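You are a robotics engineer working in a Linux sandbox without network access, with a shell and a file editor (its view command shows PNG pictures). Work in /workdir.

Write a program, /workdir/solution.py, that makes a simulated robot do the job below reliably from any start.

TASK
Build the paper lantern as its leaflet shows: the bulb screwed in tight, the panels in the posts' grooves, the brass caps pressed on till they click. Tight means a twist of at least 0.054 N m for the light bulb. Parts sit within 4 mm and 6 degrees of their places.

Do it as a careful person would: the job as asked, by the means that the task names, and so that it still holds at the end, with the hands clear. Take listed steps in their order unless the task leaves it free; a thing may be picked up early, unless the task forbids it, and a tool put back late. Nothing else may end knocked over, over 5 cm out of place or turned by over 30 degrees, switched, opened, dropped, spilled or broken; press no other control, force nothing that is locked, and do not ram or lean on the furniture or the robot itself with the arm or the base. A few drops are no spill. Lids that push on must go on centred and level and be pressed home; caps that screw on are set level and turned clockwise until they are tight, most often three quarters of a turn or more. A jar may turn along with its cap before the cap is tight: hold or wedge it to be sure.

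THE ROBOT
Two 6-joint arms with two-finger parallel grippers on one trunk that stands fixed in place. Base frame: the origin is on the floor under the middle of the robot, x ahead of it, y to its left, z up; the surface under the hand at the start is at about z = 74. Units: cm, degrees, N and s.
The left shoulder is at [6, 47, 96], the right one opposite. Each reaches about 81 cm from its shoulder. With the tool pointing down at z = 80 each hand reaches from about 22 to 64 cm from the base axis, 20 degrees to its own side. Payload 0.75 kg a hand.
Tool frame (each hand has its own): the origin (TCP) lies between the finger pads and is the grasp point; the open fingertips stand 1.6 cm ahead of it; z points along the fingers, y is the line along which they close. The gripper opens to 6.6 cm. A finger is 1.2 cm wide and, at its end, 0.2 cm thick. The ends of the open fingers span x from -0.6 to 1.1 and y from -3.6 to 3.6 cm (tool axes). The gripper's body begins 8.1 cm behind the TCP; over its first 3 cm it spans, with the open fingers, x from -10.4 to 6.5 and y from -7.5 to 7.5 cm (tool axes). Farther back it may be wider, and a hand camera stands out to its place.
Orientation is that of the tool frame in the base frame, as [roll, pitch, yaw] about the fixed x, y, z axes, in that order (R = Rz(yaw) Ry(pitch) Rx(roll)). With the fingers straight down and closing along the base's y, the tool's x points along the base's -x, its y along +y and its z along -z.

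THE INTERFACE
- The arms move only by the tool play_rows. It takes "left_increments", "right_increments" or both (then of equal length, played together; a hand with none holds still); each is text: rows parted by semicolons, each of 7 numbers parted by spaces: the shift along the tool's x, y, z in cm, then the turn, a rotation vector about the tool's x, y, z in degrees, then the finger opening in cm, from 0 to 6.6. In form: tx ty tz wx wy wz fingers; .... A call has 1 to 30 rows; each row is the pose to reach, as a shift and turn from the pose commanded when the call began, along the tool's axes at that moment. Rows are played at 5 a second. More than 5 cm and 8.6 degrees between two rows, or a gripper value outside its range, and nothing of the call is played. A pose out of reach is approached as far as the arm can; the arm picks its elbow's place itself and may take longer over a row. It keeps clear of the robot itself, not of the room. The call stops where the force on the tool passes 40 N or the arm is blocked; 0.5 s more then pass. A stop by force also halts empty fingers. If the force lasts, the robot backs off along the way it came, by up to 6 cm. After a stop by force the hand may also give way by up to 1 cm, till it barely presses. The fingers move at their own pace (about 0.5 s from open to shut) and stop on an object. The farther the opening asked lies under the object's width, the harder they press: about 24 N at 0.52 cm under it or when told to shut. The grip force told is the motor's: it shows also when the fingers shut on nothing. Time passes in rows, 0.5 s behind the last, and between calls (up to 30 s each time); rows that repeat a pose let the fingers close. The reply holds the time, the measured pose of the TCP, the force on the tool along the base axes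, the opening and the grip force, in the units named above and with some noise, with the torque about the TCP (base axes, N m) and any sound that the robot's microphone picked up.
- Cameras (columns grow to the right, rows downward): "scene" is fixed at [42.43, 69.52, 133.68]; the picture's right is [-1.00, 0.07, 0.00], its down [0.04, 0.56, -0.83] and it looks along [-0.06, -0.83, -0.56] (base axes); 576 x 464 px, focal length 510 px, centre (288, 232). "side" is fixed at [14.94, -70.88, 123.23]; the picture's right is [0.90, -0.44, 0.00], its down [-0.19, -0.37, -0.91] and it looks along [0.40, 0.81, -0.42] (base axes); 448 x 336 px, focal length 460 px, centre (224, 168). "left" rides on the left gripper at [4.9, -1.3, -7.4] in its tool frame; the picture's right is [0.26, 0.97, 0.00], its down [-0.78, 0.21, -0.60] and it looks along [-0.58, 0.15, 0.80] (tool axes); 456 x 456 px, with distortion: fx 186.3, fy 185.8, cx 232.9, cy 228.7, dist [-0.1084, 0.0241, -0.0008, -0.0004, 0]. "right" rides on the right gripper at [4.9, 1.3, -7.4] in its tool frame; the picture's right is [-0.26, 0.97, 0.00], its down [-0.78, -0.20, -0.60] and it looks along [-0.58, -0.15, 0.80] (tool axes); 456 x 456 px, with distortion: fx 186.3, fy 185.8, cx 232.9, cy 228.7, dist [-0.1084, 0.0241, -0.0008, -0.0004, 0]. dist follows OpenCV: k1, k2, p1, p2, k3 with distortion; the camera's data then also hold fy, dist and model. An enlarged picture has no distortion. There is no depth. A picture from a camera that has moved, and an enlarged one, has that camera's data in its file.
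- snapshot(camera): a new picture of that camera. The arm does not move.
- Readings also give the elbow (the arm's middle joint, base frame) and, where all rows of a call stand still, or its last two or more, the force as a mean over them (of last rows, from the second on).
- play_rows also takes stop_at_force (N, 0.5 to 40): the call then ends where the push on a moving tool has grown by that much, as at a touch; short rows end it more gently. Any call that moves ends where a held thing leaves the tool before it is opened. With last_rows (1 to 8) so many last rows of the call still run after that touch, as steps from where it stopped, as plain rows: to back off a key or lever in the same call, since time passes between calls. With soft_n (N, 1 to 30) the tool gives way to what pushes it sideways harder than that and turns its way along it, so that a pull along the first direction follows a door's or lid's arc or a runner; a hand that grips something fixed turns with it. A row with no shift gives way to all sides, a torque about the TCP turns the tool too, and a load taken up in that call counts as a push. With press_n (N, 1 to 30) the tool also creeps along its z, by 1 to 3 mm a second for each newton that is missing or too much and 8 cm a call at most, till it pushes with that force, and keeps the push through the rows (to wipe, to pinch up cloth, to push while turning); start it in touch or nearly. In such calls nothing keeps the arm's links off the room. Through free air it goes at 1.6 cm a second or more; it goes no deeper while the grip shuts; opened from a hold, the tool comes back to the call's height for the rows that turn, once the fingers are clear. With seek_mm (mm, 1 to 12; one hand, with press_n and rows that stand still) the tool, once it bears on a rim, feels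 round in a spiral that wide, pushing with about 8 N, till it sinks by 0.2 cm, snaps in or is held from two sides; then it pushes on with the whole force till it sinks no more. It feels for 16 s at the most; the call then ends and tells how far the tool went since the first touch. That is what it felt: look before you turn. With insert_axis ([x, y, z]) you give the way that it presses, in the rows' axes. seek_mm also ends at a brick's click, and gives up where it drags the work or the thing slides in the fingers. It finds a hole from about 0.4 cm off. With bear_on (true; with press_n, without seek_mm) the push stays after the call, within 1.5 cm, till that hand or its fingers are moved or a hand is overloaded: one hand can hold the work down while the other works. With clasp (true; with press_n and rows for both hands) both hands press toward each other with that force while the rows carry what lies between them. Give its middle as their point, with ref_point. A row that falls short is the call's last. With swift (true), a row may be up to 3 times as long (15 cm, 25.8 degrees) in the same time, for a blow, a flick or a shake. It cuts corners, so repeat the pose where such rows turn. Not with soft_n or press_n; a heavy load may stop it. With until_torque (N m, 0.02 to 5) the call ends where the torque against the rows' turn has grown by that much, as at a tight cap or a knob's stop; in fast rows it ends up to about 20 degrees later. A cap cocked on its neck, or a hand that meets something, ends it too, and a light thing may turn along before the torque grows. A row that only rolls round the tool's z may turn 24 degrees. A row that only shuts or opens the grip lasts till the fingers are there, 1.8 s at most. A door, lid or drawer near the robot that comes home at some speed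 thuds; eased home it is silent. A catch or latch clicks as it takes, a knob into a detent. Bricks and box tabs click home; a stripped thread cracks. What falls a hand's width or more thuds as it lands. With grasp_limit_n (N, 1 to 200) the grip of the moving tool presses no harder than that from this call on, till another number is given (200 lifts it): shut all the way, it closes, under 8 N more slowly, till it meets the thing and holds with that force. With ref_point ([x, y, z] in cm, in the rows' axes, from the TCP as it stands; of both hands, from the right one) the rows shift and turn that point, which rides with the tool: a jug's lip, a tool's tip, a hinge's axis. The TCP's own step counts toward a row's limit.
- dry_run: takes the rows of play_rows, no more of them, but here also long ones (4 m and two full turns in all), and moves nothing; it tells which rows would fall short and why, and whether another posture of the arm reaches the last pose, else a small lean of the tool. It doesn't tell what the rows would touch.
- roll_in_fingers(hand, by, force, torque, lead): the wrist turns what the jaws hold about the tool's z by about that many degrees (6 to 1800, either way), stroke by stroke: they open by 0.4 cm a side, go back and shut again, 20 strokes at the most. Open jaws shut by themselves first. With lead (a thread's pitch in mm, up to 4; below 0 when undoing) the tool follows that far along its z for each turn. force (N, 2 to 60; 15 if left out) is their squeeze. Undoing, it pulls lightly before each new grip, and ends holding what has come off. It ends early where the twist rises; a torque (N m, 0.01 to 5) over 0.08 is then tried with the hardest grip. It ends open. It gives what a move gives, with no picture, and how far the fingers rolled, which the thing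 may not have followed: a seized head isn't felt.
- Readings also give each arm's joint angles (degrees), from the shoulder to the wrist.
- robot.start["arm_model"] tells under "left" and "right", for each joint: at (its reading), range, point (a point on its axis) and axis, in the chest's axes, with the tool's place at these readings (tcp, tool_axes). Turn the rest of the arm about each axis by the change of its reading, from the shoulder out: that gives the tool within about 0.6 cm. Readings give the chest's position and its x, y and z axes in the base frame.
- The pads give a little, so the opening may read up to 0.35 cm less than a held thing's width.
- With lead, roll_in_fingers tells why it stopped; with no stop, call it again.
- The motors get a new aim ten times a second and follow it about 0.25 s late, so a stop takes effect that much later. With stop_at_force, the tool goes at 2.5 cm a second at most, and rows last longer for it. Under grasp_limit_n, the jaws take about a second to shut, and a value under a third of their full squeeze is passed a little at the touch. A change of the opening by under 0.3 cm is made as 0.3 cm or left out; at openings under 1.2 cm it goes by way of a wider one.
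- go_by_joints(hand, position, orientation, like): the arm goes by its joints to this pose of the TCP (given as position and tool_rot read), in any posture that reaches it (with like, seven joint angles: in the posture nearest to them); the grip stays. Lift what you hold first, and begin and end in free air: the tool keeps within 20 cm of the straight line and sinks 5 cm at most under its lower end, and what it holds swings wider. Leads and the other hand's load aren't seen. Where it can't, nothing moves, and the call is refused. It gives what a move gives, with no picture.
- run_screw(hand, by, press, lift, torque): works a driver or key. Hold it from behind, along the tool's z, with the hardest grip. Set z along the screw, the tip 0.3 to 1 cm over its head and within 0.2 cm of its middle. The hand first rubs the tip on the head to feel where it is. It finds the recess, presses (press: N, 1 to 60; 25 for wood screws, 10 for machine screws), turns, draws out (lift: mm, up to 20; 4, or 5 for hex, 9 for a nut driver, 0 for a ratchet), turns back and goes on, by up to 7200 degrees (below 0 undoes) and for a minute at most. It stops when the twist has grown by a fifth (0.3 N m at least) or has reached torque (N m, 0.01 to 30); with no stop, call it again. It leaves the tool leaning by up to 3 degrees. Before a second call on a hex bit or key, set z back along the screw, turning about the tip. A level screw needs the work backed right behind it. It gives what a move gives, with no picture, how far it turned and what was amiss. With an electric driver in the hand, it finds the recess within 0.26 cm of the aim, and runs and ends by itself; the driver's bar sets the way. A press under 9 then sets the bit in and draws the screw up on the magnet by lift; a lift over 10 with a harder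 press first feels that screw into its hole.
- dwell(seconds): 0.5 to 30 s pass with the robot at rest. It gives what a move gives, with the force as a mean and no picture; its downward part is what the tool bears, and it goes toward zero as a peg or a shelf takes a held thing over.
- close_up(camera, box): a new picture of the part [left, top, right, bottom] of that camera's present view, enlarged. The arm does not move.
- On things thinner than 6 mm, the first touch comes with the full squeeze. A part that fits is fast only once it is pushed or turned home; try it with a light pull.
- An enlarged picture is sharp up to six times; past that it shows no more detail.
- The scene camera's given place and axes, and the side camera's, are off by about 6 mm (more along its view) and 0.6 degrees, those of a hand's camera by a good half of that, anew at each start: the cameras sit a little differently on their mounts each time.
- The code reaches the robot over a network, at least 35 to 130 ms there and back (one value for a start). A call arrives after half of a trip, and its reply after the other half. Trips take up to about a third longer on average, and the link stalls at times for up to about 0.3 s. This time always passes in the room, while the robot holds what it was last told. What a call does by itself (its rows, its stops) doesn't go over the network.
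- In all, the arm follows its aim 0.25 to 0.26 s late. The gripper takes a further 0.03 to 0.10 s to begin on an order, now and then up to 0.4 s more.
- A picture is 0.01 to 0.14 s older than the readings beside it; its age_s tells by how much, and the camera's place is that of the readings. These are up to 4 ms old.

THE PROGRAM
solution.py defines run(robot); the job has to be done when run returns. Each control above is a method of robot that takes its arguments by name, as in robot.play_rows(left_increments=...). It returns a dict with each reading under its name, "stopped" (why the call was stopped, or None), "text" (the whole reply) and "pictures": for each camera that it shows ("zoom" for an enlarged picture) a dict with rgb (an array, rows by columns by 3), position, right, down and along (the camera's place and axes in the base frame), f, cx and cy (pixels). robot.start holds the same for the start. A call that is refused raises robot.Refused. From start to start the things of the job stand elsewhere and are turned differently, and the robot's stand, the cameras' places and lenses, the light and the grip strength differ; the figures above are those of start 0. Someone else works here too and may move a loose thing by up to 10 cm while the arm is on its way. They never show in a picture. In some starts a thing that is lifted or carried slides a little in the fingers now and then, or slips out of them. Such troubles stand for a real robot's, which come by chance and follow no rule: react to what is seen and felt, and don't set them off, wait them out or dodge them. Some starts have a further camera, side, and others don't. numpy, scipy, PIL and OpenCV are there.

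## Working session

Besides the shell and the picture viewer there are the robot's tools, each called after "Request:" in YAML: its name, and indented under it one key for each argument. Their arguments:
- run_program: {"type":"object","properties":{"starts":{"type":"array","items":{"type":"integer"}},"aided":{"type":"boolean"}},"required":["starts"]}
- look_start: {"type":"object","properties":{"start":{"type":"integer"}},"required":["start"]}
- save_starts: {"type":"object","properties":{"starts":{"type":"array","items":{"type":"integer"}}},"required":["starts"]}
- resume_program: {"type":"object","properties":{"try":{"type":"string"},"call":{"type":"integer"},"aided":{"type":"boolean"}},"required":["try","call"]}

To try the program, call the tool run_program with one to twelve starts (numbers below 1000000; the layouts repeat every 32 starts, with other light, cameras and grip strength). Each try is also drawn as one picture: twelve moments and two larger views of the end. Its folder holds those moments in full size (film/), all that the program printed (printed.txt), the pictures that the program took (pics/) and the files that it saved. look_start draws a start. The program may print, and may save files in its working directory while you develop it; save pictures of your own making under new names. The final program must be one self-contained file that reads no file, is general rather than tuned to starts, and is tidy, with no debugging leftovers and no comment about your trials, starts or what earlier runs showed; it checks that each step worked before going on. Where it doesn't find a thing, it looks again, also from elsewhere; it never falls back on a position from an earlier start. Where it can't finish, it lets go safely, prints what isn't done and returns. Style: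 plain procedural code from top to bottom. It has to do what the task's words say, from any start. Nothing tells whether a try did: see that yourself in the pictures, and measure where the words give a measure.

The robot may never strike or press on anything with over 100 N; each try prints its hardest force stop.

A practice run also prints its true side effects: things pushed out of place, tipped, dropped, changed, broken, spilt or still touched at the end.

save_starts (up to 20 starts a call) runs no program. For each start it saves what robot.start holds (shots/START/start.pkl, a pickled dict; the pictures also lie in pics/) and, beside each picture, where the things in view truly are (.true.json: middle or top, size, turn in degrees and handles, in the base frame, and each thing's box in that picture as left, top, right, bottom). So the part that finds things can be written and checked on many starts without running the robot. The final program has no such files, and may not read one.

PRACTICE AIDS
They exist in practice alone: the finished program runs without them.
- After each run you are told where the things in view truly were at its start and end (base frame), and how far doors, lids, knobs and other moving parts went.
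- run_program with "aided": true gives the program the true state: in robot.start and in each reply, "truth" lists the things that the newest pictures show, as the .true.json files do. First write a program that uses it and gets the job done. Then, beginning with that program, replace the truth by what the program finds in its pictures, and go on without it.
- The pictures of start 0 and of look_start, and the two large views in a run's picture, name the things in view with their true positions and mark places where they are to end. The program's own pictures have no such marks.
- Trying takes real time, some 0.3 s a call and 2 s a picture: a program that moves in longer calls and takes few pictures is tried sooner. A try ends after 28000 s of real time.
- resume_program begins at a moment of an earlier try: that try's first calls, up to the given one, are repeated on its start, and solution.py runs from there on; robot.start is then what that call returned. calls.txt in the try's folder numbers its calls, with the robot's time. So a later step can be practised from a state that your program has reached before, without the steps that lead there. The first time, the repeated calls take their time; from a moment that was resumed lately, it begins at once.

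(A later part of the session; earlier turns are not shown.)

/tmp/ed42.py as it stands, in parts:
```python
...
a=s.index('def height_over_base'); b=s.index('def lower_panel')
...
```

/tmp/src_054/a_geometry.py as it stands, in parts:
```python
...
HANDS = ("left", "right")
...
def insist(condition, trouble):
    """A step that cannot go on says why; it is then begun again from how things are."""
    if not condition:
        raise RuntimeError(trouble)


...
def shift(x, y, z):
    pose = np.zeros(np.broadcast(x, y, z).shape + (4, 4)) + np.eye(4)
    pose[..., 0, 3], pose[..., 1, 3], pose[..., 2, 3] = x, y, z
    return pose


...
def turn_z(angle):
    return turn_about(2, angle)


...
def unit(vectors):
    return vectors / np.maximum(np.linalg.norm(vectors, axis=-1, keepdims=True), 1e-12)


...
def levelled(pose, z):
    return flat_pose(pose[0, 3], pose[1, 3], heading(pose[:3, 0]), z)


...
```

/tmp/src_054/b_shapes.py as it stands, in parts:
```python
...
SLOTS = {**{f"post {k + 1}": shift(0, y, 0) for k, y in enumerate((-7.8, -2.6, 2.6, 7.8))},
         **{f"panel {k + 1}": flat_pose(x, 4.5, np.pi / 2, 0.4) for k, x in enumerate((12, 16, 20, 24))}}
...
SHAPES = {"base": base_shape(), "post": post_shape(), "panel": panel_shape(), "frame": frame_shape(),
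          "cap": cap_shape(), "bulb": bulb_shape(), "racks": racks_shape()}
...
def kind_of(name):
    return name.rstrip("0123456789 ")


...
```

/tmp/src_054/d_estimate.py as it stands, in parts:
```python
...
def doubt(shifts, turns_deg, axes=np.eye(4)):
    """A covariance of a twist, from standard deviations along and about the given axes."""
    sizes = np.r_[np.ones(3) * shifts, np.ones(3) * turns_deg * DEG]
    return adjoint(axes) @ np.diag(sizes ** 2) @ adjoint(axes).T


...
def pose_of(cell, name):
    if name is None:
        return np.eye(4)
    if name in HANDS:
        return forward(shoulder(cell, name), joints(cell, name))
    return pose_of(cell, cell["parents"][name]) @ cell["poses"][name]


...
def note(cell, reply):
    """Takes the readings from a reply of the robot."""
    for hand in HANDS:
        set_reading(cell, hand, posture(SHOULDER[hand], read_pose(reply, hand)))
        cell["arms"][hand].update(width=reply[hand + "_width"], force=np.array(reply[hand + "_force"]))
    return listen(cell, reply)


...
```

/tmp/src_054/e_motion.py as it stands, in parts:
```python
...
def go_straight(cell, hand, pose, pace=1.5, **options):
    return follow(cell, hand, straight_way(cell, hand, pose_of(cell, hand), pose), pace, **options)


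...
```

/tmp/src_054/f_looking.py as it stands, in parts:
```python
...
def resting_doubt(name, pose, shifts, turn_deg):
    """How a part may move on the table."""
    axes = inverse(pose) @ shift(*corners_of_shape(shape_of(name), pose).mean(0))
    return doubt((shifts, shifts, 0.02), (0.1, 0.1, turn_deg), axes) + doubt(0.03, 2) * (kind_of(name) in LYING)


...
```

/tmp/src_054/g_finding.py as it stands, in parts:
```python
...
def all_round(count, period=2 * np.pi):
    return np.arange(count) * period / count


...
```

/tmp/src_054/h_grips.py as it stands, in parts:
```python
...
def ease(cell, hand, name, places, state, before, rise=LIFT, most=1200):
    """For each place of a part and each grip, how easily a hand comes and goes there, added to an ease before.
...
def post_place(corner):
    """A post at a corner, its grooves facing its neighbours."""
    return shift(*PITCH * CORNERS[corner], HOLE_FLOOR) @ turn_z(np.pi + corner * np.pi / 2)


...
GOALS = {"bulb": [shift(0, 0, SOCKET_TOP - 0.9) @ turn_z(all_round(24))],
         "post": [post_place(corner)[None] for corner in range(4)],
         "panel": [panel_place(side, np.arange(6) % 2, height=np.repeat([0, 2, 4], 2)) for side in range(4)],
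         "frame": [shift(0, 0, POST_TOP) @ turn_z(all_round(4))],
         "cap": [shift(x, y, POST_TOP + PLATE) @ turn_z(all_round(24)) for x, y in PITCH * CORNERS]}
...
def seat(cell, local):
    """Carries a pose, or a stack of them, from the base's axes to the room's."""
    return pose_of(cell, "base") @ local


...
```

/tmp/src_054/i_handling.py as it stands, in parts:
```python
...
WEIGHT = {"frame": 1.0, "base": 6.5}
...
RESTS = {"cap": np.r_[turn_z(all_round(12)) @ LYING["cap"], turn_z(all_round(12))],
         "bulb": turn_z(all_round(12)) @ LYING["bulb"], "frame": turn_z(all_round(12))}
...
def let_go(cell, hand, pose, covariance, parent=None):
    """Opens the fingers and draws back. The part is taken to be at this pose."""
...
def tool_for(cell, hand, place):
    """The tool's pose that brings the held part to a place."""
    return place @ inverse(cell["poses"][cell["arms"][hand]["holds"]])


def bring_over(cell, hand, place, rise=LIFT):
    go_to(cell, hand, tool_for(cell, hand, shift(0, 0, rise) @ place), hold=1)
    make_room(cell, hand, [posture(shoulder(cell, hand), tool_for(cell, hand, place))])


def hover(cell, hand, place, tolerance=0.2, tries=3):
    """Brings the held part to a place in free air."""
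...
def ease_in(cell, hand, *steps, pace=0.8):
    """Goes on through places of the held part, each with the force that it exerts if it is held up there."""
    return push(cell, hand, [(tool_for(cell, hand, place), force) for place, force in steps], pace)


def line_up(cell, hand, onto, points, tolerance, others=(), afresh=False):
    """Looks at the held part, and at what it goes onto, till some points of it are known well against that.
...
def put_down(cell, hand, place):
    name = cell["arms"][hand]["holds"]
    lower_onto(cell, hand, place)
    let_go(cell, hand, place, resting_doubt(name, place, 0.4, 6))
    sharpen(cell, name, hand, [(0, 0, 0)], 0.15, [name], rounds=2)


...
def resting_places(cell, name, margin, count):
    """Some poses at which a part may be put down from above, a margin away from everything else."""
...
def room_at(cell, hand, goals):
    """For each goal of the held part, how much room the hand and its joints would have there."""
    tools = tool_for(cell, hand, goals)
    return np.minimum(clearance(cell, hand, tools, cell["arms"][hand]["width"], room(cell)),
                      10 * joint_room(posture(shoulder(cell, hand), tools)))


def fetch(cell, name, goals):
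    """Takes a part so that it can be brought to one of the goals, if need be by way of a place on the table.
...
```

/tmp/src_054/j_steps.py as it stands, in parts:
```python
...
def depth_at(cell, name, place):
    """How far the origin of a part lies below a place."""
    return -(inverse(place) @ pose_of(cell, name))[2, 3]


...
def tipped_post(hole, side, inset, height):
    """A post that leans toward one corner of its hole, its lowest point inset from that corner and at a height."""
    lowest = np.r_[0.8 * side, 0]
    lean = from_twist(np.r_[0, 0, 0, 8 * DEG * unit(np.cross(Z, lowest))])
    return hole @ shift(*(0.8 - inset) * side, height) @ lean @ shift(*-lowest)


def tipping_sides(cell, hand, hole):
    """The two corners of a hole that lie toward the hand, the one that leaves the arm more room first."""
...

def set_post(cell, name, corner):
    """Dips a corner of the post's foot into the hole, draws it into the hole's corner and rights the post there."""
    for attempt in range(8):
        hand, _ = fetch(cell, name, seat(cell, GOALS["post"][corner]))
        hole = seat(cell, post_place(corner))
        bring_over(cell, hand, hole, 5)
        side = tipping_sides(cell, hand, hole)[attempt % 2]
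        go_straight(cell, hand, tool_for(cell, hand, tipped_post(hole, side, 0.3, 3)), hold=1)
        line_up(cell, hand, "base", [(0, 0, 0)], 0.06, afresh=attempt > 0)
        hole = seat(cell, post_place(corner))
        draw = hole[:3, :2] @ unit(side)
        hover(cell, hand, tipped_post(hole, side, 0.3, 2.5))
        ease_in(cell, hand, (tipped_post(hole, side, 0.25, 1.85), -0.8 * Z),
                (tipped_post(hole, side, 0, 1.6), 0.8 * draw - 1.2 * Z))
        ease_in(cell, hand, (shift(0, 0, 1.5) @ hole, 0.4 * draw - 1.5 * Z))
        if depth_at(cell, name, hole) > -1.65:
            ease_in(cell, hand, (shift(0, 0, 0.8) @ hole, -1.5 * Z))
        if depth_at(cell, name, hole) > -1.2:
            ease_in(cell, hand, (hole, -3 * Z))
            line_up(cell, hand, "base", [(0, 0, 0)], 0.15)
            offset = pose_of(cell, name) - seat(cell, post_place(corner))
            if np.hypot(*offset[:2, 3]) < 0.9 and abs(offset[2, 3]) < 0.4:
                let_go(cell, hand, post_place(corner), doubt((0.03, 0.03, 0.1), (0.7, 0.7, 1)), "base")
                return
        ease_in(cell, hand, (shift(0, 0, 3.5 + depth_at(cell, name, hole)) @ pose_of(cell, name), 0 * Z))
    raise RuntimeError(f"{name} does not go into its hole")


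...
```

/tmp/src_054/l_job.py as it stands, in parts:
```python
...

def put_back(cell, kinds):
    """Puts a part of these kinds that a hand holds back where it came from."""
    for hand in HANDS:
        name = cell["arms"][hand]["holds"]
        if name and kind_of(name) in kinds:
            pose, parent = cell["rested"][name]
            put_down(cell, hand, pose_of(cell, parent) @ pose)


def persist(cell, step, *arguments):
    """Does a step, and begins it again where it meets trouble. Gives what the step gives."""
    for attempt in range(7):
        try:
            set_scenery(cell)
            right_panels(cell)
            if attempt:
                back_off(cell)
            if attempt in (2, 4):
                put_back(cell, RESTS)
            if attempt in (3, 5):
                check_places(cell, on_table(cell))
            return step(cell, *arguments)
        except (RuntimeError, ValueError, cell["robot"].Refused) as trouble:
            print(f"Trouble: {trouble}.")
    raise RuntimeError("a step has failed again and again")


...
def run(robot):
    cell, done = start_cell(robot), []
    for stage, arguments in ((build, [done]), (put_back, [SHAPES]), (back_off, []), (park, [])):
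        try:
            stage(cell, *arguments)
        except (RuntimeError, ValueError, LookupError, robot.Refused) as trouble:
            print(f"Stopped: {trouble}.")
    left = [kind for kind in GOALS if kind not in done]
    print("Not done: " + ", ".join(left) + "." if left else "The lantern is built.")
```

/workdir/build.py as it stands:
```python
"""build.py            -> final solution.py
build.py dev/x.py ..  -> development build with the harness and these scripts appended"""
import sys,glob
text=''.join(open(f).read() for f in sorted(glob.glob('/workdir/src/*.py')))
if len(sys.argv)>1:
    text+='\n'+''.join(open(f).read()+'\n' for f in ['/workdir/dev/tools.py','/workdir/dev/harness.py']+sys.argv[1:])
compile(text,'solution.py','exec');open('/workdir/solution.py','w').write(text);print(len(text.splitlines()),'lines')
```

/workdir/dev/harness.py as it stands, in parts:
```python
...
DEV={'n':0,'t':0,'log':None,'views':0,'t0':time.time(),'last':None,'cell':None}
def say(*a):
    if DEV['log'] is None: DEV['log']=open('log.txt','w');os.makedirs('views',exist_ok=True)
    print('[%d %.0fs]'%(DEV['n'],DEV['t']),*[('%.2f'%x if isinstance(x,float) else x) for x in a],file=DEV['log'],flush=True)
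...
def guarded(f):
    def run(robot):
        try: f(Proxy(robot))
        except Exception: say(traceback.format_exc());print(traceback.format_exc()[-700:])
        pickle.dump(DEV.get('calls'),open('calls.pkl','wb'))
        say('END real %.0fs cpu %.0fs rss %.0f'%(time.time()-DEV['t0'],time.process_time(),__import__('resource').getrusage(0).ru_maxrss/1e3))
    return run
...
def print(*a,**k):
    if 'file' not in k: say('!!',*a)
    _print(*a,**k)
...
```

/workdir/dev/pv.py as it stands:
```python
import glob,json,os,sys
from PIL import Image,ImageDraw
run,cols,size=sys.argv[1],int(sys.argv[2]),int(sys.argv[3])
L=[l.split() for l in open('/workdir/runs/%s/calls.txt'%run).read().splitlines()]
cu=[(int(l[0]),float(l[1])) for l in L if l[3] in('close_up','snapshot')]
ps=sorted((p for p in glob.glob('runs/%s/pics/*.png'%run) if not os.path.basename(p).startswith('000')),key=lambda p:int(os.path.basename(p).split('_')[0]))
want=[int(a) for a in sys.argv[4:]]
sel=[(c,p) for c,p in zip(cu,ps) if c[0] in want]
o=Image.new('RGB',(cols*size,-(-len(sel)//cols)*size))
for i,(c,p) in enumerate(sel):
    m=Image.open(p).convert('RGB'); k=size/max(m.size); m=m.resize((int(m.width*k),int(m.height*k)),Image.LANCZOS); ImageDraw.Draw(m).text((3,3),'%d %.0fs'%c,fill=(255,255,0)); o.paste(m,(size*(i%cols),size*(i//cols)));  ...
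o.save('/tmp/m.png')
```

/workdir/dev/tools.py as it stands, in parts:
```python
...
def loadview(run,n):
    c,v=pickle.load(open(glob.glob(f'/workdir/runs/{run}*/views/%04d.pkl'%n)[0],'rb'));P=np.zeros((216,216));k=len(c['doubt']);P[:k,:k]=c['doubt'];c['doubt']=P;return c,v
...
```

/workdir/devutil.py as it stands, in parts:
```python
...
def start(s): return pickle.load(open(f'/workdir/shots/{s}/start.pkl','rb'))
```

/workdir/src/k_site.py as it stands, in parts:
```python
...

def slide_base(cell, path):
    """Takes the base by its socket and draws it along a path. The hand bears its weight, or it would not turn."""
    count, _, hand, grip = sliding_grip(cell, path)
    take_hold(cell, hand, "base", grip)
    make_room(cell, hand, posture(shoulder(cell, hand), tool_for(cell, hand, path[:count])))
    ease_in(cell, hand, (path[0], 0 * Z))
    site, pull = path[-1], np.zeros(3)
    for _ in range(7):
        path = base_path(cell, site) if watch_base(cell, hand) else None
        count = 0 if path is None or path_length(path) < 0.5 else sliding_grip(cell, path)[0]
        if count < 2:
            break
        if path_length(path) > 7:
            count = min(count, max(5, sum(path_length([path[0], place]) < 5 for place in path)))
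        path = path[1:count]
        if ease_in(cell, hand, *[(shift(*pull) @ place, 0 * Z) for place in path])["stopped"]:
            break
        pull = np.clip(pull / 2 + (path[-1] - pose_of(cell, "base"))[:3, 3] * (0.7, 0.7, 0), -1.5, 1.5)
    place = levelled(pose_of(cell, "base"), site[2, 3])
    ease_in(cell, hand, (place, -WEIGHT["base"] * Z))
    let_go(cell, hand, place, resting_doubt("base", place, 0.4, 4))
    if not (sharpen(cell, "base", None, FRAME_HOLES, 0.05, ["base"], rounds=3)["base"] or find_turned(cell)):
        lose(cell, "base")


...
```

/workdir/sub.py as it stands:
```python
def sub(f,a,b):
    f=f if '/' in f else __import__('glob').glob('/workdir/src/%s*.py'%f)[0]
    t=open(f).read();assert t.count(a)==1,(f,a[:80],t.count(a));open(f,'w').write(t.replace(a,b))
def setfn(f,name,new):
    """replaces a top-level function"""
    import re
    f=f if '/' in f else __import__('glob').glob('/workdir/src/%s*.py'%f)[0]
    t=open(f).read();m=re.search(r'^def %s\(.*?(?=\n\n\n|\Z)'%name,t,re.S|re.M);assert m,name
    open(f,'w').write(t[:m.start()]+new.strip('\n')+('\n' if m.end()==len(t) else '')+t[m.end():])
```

```bash
cd /workdir && PYTHONPATH=/workdir python3 - <<'E'
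from sub import *
setfn('j_','set_post','''def dip_post(cell, hand, hole, side):
    """Dips a corner of the held post's foot into a hole, draws it into the hole's corner and rights the post there.

    Tells whether the post has sunk in.
    """
    name, draw = cell["arms"][hand]["holds"], hole[:3, :2] @ unit(side)
    hover(cell, hand, tipped_post(hole, side, 0.3, 2.5))
    ease_in(cell, hand, (tipped_post(hole, side, 0.25, 1.85), -0.8 * Z),
            (tipped_post(hole, side, 0, 1.6), 0.8 * draw - 1.2 * Z))
    ease_in(cell, hand, (shift(0, 0, 1.5) @ hole, 0.4 * draw - 1.5 * Z))
    if depth_at(cell, name, hole) > -1.65:
        ease_in(cell, hand, (shift(0, 0, 0.8) @ hole, -1.5 * Z))
    if depth_at(cell, name, hole) > -1.4:
        ease_in(cell, hand, (hole, -3 * Z))
    return depth_at(cell, name, hole) > -1.2


def draw_up(cell, hand, hole):
    name = cell["arms"][hand]["holds"]
    ease_in(cell, hand, (shift(0, 0, 3.5 + depth_at(cell, name, hole)) @ pose_of(cell, name), 0 * Z))


def set_post(cell, name, corner):
    """A post that is about halfway in is left to sink the rest; drawn out askew, it would take the base along."""
    for attempt in range(8):
        hand, _ = fetch(cell, name, seat(cell, GOALS["post"][corner]))
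        hole = seat(cell, post_place(corner))
        bring_over(cell, hand, hole, 5)
        side = tipping_sides(cell, hand, hole)[attempt % 2]
        go_straight(cell, hand, tool_for(cell, hand, tipped_post(hole, side, 0.3, 3)), hold=1)
        line_up(cell, hand, "base", [(0, 0, 0)], 0.06, afresh=attempt > 0)
        hole = seat(cell, post_place(corner))
        if dip_post(cell, hand, hole, side):
            line_up(cell, hand, "base", [(0, 0, 0)], 0.15)
            offset = np.abs(pose_of(cell, name) - seat(cell, post_place(corner)))[:3, 3]
            if np.hypot(*offset[:2]) < 0.9 and offset[2] < 1.2:
                spread = doubt((0.03, 0.03, max(offset[2] / 2, 0.1)), (0.7, 0.7, 1))
                return let_go(cell, hand, post_place(corner), spread, "base")
        draw_up(cell, hand, hole)
    raise RuntimeError(f"{name} does not go into its hole")


def rack_post(cell, hand, slot):
    """Puts the held post back into its rack, which is a little higher than the base's holes are deep."""
    hole = shift(0, 0, 0.2) @ slot
    for attempt in range(2):
        bring_over(cell, hand, hole, 5)
        line_up(cell, hand, None, [(0, 0, 0)], 0.1)
        if dip_post(cell, hand, hole, tipping_sides(cell, hand, hole)[attempt]):
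            return let_go(cell, hand, slot, resting_doubt("post", slot, 0.2, 2))
        draw_up(cell, hand, hole)
    raise RuntimeError("the post does not go back into its rack")
''')
sub('k_','''def slide_base(cell, path):''','''def leave_base(cell, hand):
    place = levelled(pose_of(cell, "base"), cell["rested"]["base"][0][2, 3])
    ease_in(cell, hand, (place, -WEIGHT["base"] * Z))
    let_go(cell, hand, place, resting_doubt("base", place, 0.4, 4))


def slide_base(cell, path):''')
sub('k_','''    place = levelled(pose_of(cell, "base"), site[2, 3])
    ease_in(cell, hand, (place, -WEIGHT["base"] * Z))
    let_go(cell, hand, place, resting_doubt("base", place, 0.4, 4))
    if not (sharpen''','''    leave_base(cell, hand)
    if not (sharpen''')
setfn('l_','put_back','''def put_back(cell):
    """Puts a held part that can lie on the table back where it came from."""
    for hand in HANDS:
        name = cell["arms"][hand]["holds"]
        if name and kind_of(name) in RESTS:
            pose, parent = cell["rested"][name]
            put_down(cell, hand, pose_of(cell, parent) @ pose)


def empty_hands(cell, slots):
    """Puts what the hands hold into its slot of the racks if it has one, and otherwise on a free place."""
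    for hand in HANDS:
        name = cell["arms"][hand]["holds"]
        if name == "base":
            leave_base(cell, hand)
        elif name in slots:
            put, turns = (rack_post, 4) if kind_of(name) == "post" else (put_down, 2)
            places = pose_of(cell, "racks") @ slots[name] @ turn_z(all_round(turns))
            free = room_at(cell, hand, places)
            insist(free.max() > -0.2, f"{name} is held so that it cannot go back into its rack")
            put(cell, hand, places[np.argmax(free)])
        elif name:
            places = resting_places(cell, name, 1.5, 600)
            eases = ease(cell, hand, name, places, "held", 0)
            insist(eases.max() > -np.inf, f"there is no place for {name}")
            put_down(cell, hand, places[np.argmax(eases)])
''')
sub('l_','''    for stage, arguments in ((build, [done]), (put_back, [SHAPES]), (back_off, []), (park, [])):
''','''    ending = [(persist, [empty_hands, SLOTS]), (persist, [empty_hands, {}]), (back_off, []), (park, [])]
    for stage, arguments in [(build, [done])] + ending:
''')
E
grep -n "put_back" src/*.py; sed -i 's/put_back(cell, RESTS)/put_back(cell)/' src/l_job.py; grep -n '"rested"\|rested=' src/*.py; sed -n '/^def resting_doubt/,/^def leeway/p' src/f_looking.py; sed -n '/^def right_panels/,/^def examine/p' src/g_finding.py; sed -n '/^def levelled/,/^def /p' src/*.py; grep -n -B3 -A3 "the panels$" src/j_steps.py
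```

```text
src/l_job.py:117:def put_back(cell):
src/l_job.py:154:                put_back(cell, RESTS)
src/d_estimate.py:52:        cell["rested"][name] = cell["poses"][name], cell["parents"][name]
src/d_estimate.py:171:            "unread": {}, "tried": [], "rested": {}, "fitted": {}, "snaps": 0, "random": np.random.default_rng(1)}
src/g_finding.py:324:    pose, parent = cell["rested"][name]
src/g_finding.py:353:        if not (find_turned(cell) if name == "base" else name in cell["rested"] and has_fallen_back(cell, name)):
src/i_handling.py:61:        cell["rested"][name] = cell["poses"][name], cell["parents"][name]
src/k_site.py:210:    place = levelled(pose_of(cell, "base"), cell["rested"]["base"][0][2, 3])
src/l_job.py:122:            pose, parent = cell["rested"][name]
def resting_doubt(name, pose, shifts, turn_deg):
    """How a part may move on the table."""
    axes = inverse(pose) @ shift(*corners_of_shape(shape_of(name), pose).mean(0))
    return doubt((shifts, shifts, 0.02), (0.1, 0.1, turn_deg), axes) + doubt(0.03, 2) * (kind_of(name) in LYING)


def leeway_of(cell, name):
def right_panels(cell):
    """A panel can lean only a little in its rack. One that seems to lean more has been mixed up with the next."""
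    fill_racks(cell, [name for name in parts(cell, "panel")
                      if cell["parents"][name] == "racks" and abs(cell["poses"][name][2, 1]) > 3.5 * DEG])


def examine(cell, camera, name, guess, spot):
def levelled(pose, z):
    return flat_pose(pose[0, 3], pose[1, 3], heading(pose[:3, 0]), z)


def tool_turn(azimuth, lean):
169-    raise RuntimeError("the post does not go back into its rack")
170-
171-
172:# ---------------------------------------------------------------- the panels
173-# The grooves are hardly wider than a panel, but a post rocks in its hole and rights itself. So an
174-# edge of the panel tips a post over a little and slides along it, till the groove falls onto the edge.
175-
```

```bash
cd /workdir && for s in 160 153; do echo == $s; grep -E "line_up (base|frame)|watch_base|=====" runs/053_start$s/log.txt | awk '/=====/{k=$5; f=1; next} f||(/watch_base/&&!w++){print $1,$2,k,$4; f=0}' | tr '\n' ';'; echo; done; for n in 313; do sed -n "$((n-2)),$((n+1))p" runs/053_start160/calls.txt; done
```

```text
== 160
[87 188s]  watch_base;[89 190s]  watch_base;[124 252s] bulb line_up;[247 436s] post line_up;[268 474s] post line_up;[291 504s] post line_up;[313 548s] post line_up;[352 622s] panel line_up;[378 678s] panel line_up;[404 741s] panel line_up;[431 795s] panel line_up;[478 877s] frame line_up;[499 920s] cap line_up;[562 1014s] cap line_up;[655 1154s] cap line_up;[718 1256s] cap line_up;
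== 153
[124 281s]  watch_base;[126 285s]  watch_base;[180 382s] bulb line_up;[266 540s] post line_up;[287 579s] post line_up;[310 621s] post line_up;[346 697s] post line_up;[374 752s] panel line_up;[399 810s] panel line_up;[424 860s] panel line_up;[451 922s] panel line_up;[482 983s] frame line_up;[500 1017s] cap line_up;[545 1088s] cap line_up;[580 1149s] cap line_up;[636 1237s] cap line_up;
311 546.1 s play_rows
312 548.1 s play_rows
313 548.2 s close_up
314 549.5 s play_rows
```

```bash
cd /workdir && cat > dev/e15.py <<'E'
exec(open('/workdir/dev/s_full.py').read())
def from_view(robot,run,n):
    cell,_=loadview(run,n);DEV['n']=n;cell['robot']=robot;note(cell,robot.start);return cell
def go(robot):
    t=robot.start['time_s'];say('time',t)
    opts=[]
    for r in ('053_start160','053_start153'):
        L=[l.split() for l in open('/workdir/runs/%s/calls.txt'%r)]
        opts+=[(abs(float(a[1])-t),r,int(b[0])) for a,b in zip(L,L[1:]) if a[3]=='play_rows' and b[3]=='close_up' and int(b[0]) in WANT[r]]
    _,r,n=min(opts);cell=from_view(robot,r,n);say(r,n,[cell['arms'][h]['holds'] for h in HANDS])
    for stage, arguments in [(persist, [empty_hands, SLOTS]), (persist, [empty_hands, {}]), (back_off, []), (park, [])]:
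        try: stage(cell,*arguments)
        except (RuntimeError, ValueError, LookupError, robot.Refused) as trouble: print(f"Stopped: {trouble}.")
WANT={'053_start160':[313,351,352,477,478],'053_start153':[123,124,265,266,345,346,373,374,499,500]}
run=guarded(go)
E
python3 build.py dev/e15.py; for p in 160:352 160:478 153:124 153:266 153:346 153:374; do n=${p#*:}; sed -n "$((n-2)),$((n))p" runs/053_start${p%:*}/calls.txt | tr '\n' ';'; echo; done
```

```text
3310 lines
350 623.0 s close_up;351 623.4 s close_up;352 623.7 s close_up;
476 877.2 s play_rows;477 877.4 s close_up;478 877.8 s close_up;
122 280.3 s play_rows;123 281.3 s play_rows;124 281.5 s close_up;
264 538.4 s play_rows;265 539.8 s play_rows;266 540.0 s close_up;
344 694.9 s play_rows;345 696.7 s play_rows;346 696.9 s close_up;
372 752.3 s play_rows;373 752.5 s close_up;374 753.0 s close_up;
```

Request:
resume_program:
  try: "053_start160"
  call: 312

```text
start 160: the program ran to its end; ended at 572 s after 12 calls; force stops 0; side effects: none; picture: runs/055_start160/film.png
truly, at the start (base frame, cm): lantern base middle [49.4, 0.5, 76.4], turned 94.0 degrees; lantern post middle [35.5, 23.3, 82.8], turned -90.0 degrees; lantern post middle [35.5, 18.1, 82.8], turned 90.0 degrees; lantern post middle [35.5, 12.9, 82.8], turned 0.0 degrees; lantern post middle [35.5, 7.7, 82.8], turned -90.0 degrees; paper panel middle [47.3, 20.0, 81.1], turned -90.0 degrees; paper panel middle [51.7, 20.0, 81.1], turned -90.0 degrees; paper panel middle [55.3, 20.0, 81.1], turned -90.0 degrees; paper panel middle [59.7, 20.0, 81.1], turned -90.0 degrees; lantern top frame middle [54.3, -17.5, 76.3], turned -88.0 degrees; light bulb middle [41.3, -21.4, 75.5], turned 72.0 degrees; brass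 post cap middle [32.6, 1.3, 74.8], turned -7.0 degrees; brass post cap middle [42.9, 22.5, 74.8], turned 21.0 degrees; brass post cap middle [29.8, -8.8, 74.8], turned 36.0 degrees; brass post cap middle [62.2, -6.9, 74.8], turned -163.0 degrees; white valve middle [42.2, -29.2, 78.2], turned -90.0 degrees
truly, at the end (base frame, cm): lantern base middle [45.7, 6.5, 76.4], turned 89.0 degrees; lantern post middle [51.2, 11.8, 83.6], turned 179.0 degrees; lantern post middle [50.9, 1.0, 83.6], turned 89.0 degrees; lantern post middle [35.4, 13.0, 82.8], turned 0.0 degrees; lantern post middle [40.1, 1.3, 83.6], turned -1.0 degrees; paper panel middle [47.3, 20.0, 81.1], turned -90.0 degrees; paper panel middle [51.7, 20.0, 81.1], turned -90.0 degrees; paper panel middle [55.3, 20.0, 81.1], turned -90.0 degrees; paper panel middle [59.7, 20.0, 81.1], turned -90.0 degrees; lantern top frame middle [54.3, -17.5, 76.3], turned -88.0 degrees; light bulb middle [45.7, 6.5, 80.7], turned -135.0 degrees; brass post cap middle [32.6, 1.3, 74.8], turned -7.0 degrees; brass post cap middle [42.9, 22.5, 74.8], turned 21.0 degrees; brass post cap middle [29.8, -8.8, 74.8], turned 36.0 degrees; brass post cap middle [62.2, -6.9, 74.8], turned -163.0 degrees; tube shield middle [36.6, -34.7, 78.3], turned 90.0 degrees
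```

Request:
resume_program:
  try: "053_start153"
  call: 372

```text
start 153: the program ran to its end; ended at 773 s after 11 calls; force stops 0; side effects: none; picture: runs/056_start153/film.png
truly, at the start (base frame, cm): lantern base middle [48.6, 3.1, 76.4], turned 8.0 degrees; lantern post middle [35.5, 23.3, 82.8], turned -90.0 degrees; lantern post middle [35.5, 18.1, 82.8], turned 90.0 degrees; lantern post middle [35.5, 12.9, 82.8], turned 0.0 degrees; lantern post middle [35.5, 7.7, 82.8], turned -90.0 degrees; paper panel middle [47.3, 20.0, 81.1], turned -90.0 degrees; paper panel middle [51.7, 20.0, 81.1], turned -90.0 degrees; paper panel middle [55.3, 20.0, 81.1], turned -90.0 degrees; paper panel middle [59.7, 20.0, 81.1], turned -90.0 degrees; lantern top frame middle [56.2, -16.6, 76.3], turned -109.0 degrees; light bulb middle [31.0, -26.1, 75.5], turned -68.0 degrees; brass post cap middle [44.3, -14.6, 74.8], turned 7.0 degrees; brass post cap middle [35.7, -0.4, 74.8], turned 101.0 degrees; brass post cap middle [35.2, 31.3, 74.8], turned 29.0 degrees; brass post cap middle [60.3, 1.9, 74.8], turned 116.0 degrees; yellow valve middle [36.6, -29.3, 78.2], turned -90.0 degrees
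truly, at the end (base frame, cm): lantern base middle [34.0, -7.4, 76.4], turned -18.0 degrees; lantern post middle [27.2, -10.8, 83.6], turned -18.0 degrees; lantern post middle [40.8, -4.0, 83.6], turned 162.0 degrees; lantern post middle [30.6, -0.6, 83.6], turned -108.0 degrees; lantern post middle [37.4, -14.2, 83.6], turned 72.0 degrees; paper panel middle [47.3, 20.0, 81.1], turned -90.0 degrees; paper panel middle [51.7, 20.0, 81.1], turned -90.0 degrees; paper panel middle [55.3, 20.0, 81.1], turned -90.0 degrees; paper panel middle [59.9, 20.9, 81.1], turned -90.0 degrees; lantern top frame middle [62.0, -17.2, 76.3], turned -150.0 degrees; light bulb middle [34.0, -7.4, 80.7], turned -39.0 degrees; brass post cap middle [54.3, -6.9, 74.8], turned 150.0 degrees; brass post cap middle [47.1, -20.1, 74.8], turned 89.0 degrees; brass post cap middle [35.2, 31.3, 74.8], turned 29.0 degrees; brass post cap middle [60.3, 1.9, 74.8], turned 116.0 degrees; tube shield middle [36.6, -34.8, 78.3], turned 90.0 degrees
```

Request:
resume_program:
  try: "053_start153"
  call: 123

```text
start 153: the program ran to its end; ended at 292 s after 5 calls; force stops 0; side effects: none; picture: runs/057_start153/film.png
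truly, at the start (base frame, cm): lantern base middle [48.6, 3.1, 76.4], turned 8.0 degrees; lantern post middle [35.5, 23.3, 82.8], turned -90.0 degrees; lantern post middle [35.5, 18.1, 82.8], turned 90.0 degrees; lantern post middle [35.5, 12.9, 82.8], turned 0.0 degrees; lantern post middle [35.5, 7.7, 82.8], turned -90.0 degrees; paper panel middle [47.3, 20.0, 81.1], turned -90.0 degrees; paper panel middle [51.7, 20.0, 81.1], turned -90.0 degrees; paper panel middle [55.3, 20.0, 81.1], turned -90.0 degrees; paper panel middle [59.7, 20.0, 81.1], turned -90.0 degrees; lantern top frame middle [56.2, -16.6, 76.3], turned -109.0 degrees; light bulb middle [31.0, -26.1, 75.5], turned -68.0 degrees; brass post cap middle [44.3, -14.6, 74.8], turned 7.0 degrees; brass post cap middle [35.7, -0.4, 74.8], turned 101.0 degrees; brass post cap middle [35.2, 31.3, 74.8], turned 29.0 degrees; brass post cap middle [60.3, 1.9, 74.8], turned 116.0 degrees; yellow valve middle [36.6, -29.3, 78.2], turned -90.0 degrees
truly, at the end (base frame, cm): lantern base middle [48.7, 3.0, 76.4], turned 8.0 degrees; lantern post middle [35.5, 23.3, 82.8], turned -90.0 degrees; lantern post middle [35.5, 18.1, 82.8], turned 90.0 degrees; lantern post middle [35.5, 12.9, 82.8], turned 0.0 degrees; lantern post middle [35.5, 7.7, 82.8], turned -90.0 degrees; paper panel middle [47.3, 20.0, 81.1], turned -90.0 degrees; paper panel middle [51.7, 20.0, 81.1], turned -90.0 degrees; paper panel middle [55.3, 20.0, 81.1], turned -90.0 degrees; paper panel middle [59.7, 20.0, 81.1], turned -90.0 degrees; lantern top frame middle [62.0, -17.2, 76.3], turned -150.0 degrees; light bulb middle [31.0, -26.1, 75.5], turned -68.0 degrees; brass post cap middle [44.3, -14.6, 74.8], turned 7.0 degrees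; brass post cap middle [47.1, -20.1, 74.8], turned 89.0 degrees; brass post cap middle [35.2, 31.3, 74.8], turned 29.0 degrees; brass post cap middle [60.3, 1.9, 74.8], turned 116.0 degrees; tube shield middle [36.6, -34.8, 78.3], turned 90.0 degrees
```

Request:
resume_program:
  try: "053_start160"
  call: 476

```text
start 160: the program ran to its end; ended at 899 s after 11 calls; force stops 0; side effects: none; picture: runs/058_start160/film.png
truly, at the start (base frame, cm): lantern base middle [49.4, 0.5, 76.4], turned 94.0 degrees; lantern post middle [35.5, 23.3, 82.8], turned -90.0 degrees; lantern post middle [35.5, 18.1, 82.8], turned 90.0 degrees; lantern post middle [35.5, 12.9, 82.8], turned 0.0 degrees; lantern post middle [35.5, 7.7, 82.8], turned -90.0 degrees; paper panel middle [47.3, 20.0, 81.1], turned -90.0 degrees; paper panel middle [51.7, 20.0, 81.1], turned -90.0 degrees; paper panel middle [55.3, 20.0, 81.1], turned -90.0 degrees; paper panel middle [59.7, 20.0, 81.1], turned -90.0 degrees; lantern top frame middle [54.3, -17.5, 76.3], turned -88.0 degrees; light bulb middle [41.3, -21.4, 75.5], turned 72.0 degrees; brass post cap middle [32.6, 1.3, 74.8], turned -7.0 degrees; brass post cap middle [42.9, 22.5, 74.8], turned 21.0 degrees; brass post cap middle [29.8, -8.8, 74.8], turned 36.0 degrees; brass post cap middle [62.2, -6.9, 74.8], turned -163.0 degrees; white valve middle [42.2, -29.2, 78.2], turned -90.0 degrees
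truly, at the end (base frame, cm): lantern base middle [45.7, 6.6, 76.4], turned 89.0 degrees; lantern post middle [51.2, 11.8, 83.6], turned 179.0 degrees; lantern post middle [50.9, 1.0, 83.6], turned 89.0 degrees; lantern post middle [40.4, 12.1, 83.6], turned -91.0 degrees; lantern post middle [40.2, 1.3, 83.6], turned -1.0 degrees; paper panel middle [45.7, 11.9, 83.5], turned -1.0 degrees; paper panel middle [40.3, 6.7, 83.5], turned 89.0 degrees; paper panel middle [51.0, 6.5, 83.5], turned -92.0 degrees; paper panel middle [45.5, 1.2, 83.5], turned -1.0 degrees; lantern top frame middle [51.4, -12.8, 76.3], turned 180.0 degrees; light bulb middle [45.7, 6.6, 80.7], turned -135.0 degrees; brass post cap middle [32.6, 1.3, 74.8], turned -7.0 degrees; brass post cap middle [42.9, 22.5, 74.8], turned 21.0 degrees; brass post cap middle [29.8, -8.8, 74.8], turned 36.0 degrees; brass post cap middle [62.2, -6.9, 74.8], turned -163.0 degrees; tube shield middle [36.6, -34.7, 78.3], turned 90.0 degrees
```

```bash
cd /workdir && rm -rf /tmp/src_059 && cp -r src /tmp/src_059 && python3 build.py && awk 'length>120' solution.py | wc -l && python3 build.py dev/s_full.py; df -h /workdir | tail -1
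```

```text
3112 lines
0
3318 lines
/dev/vda        252G   22G   60G  27% /
```

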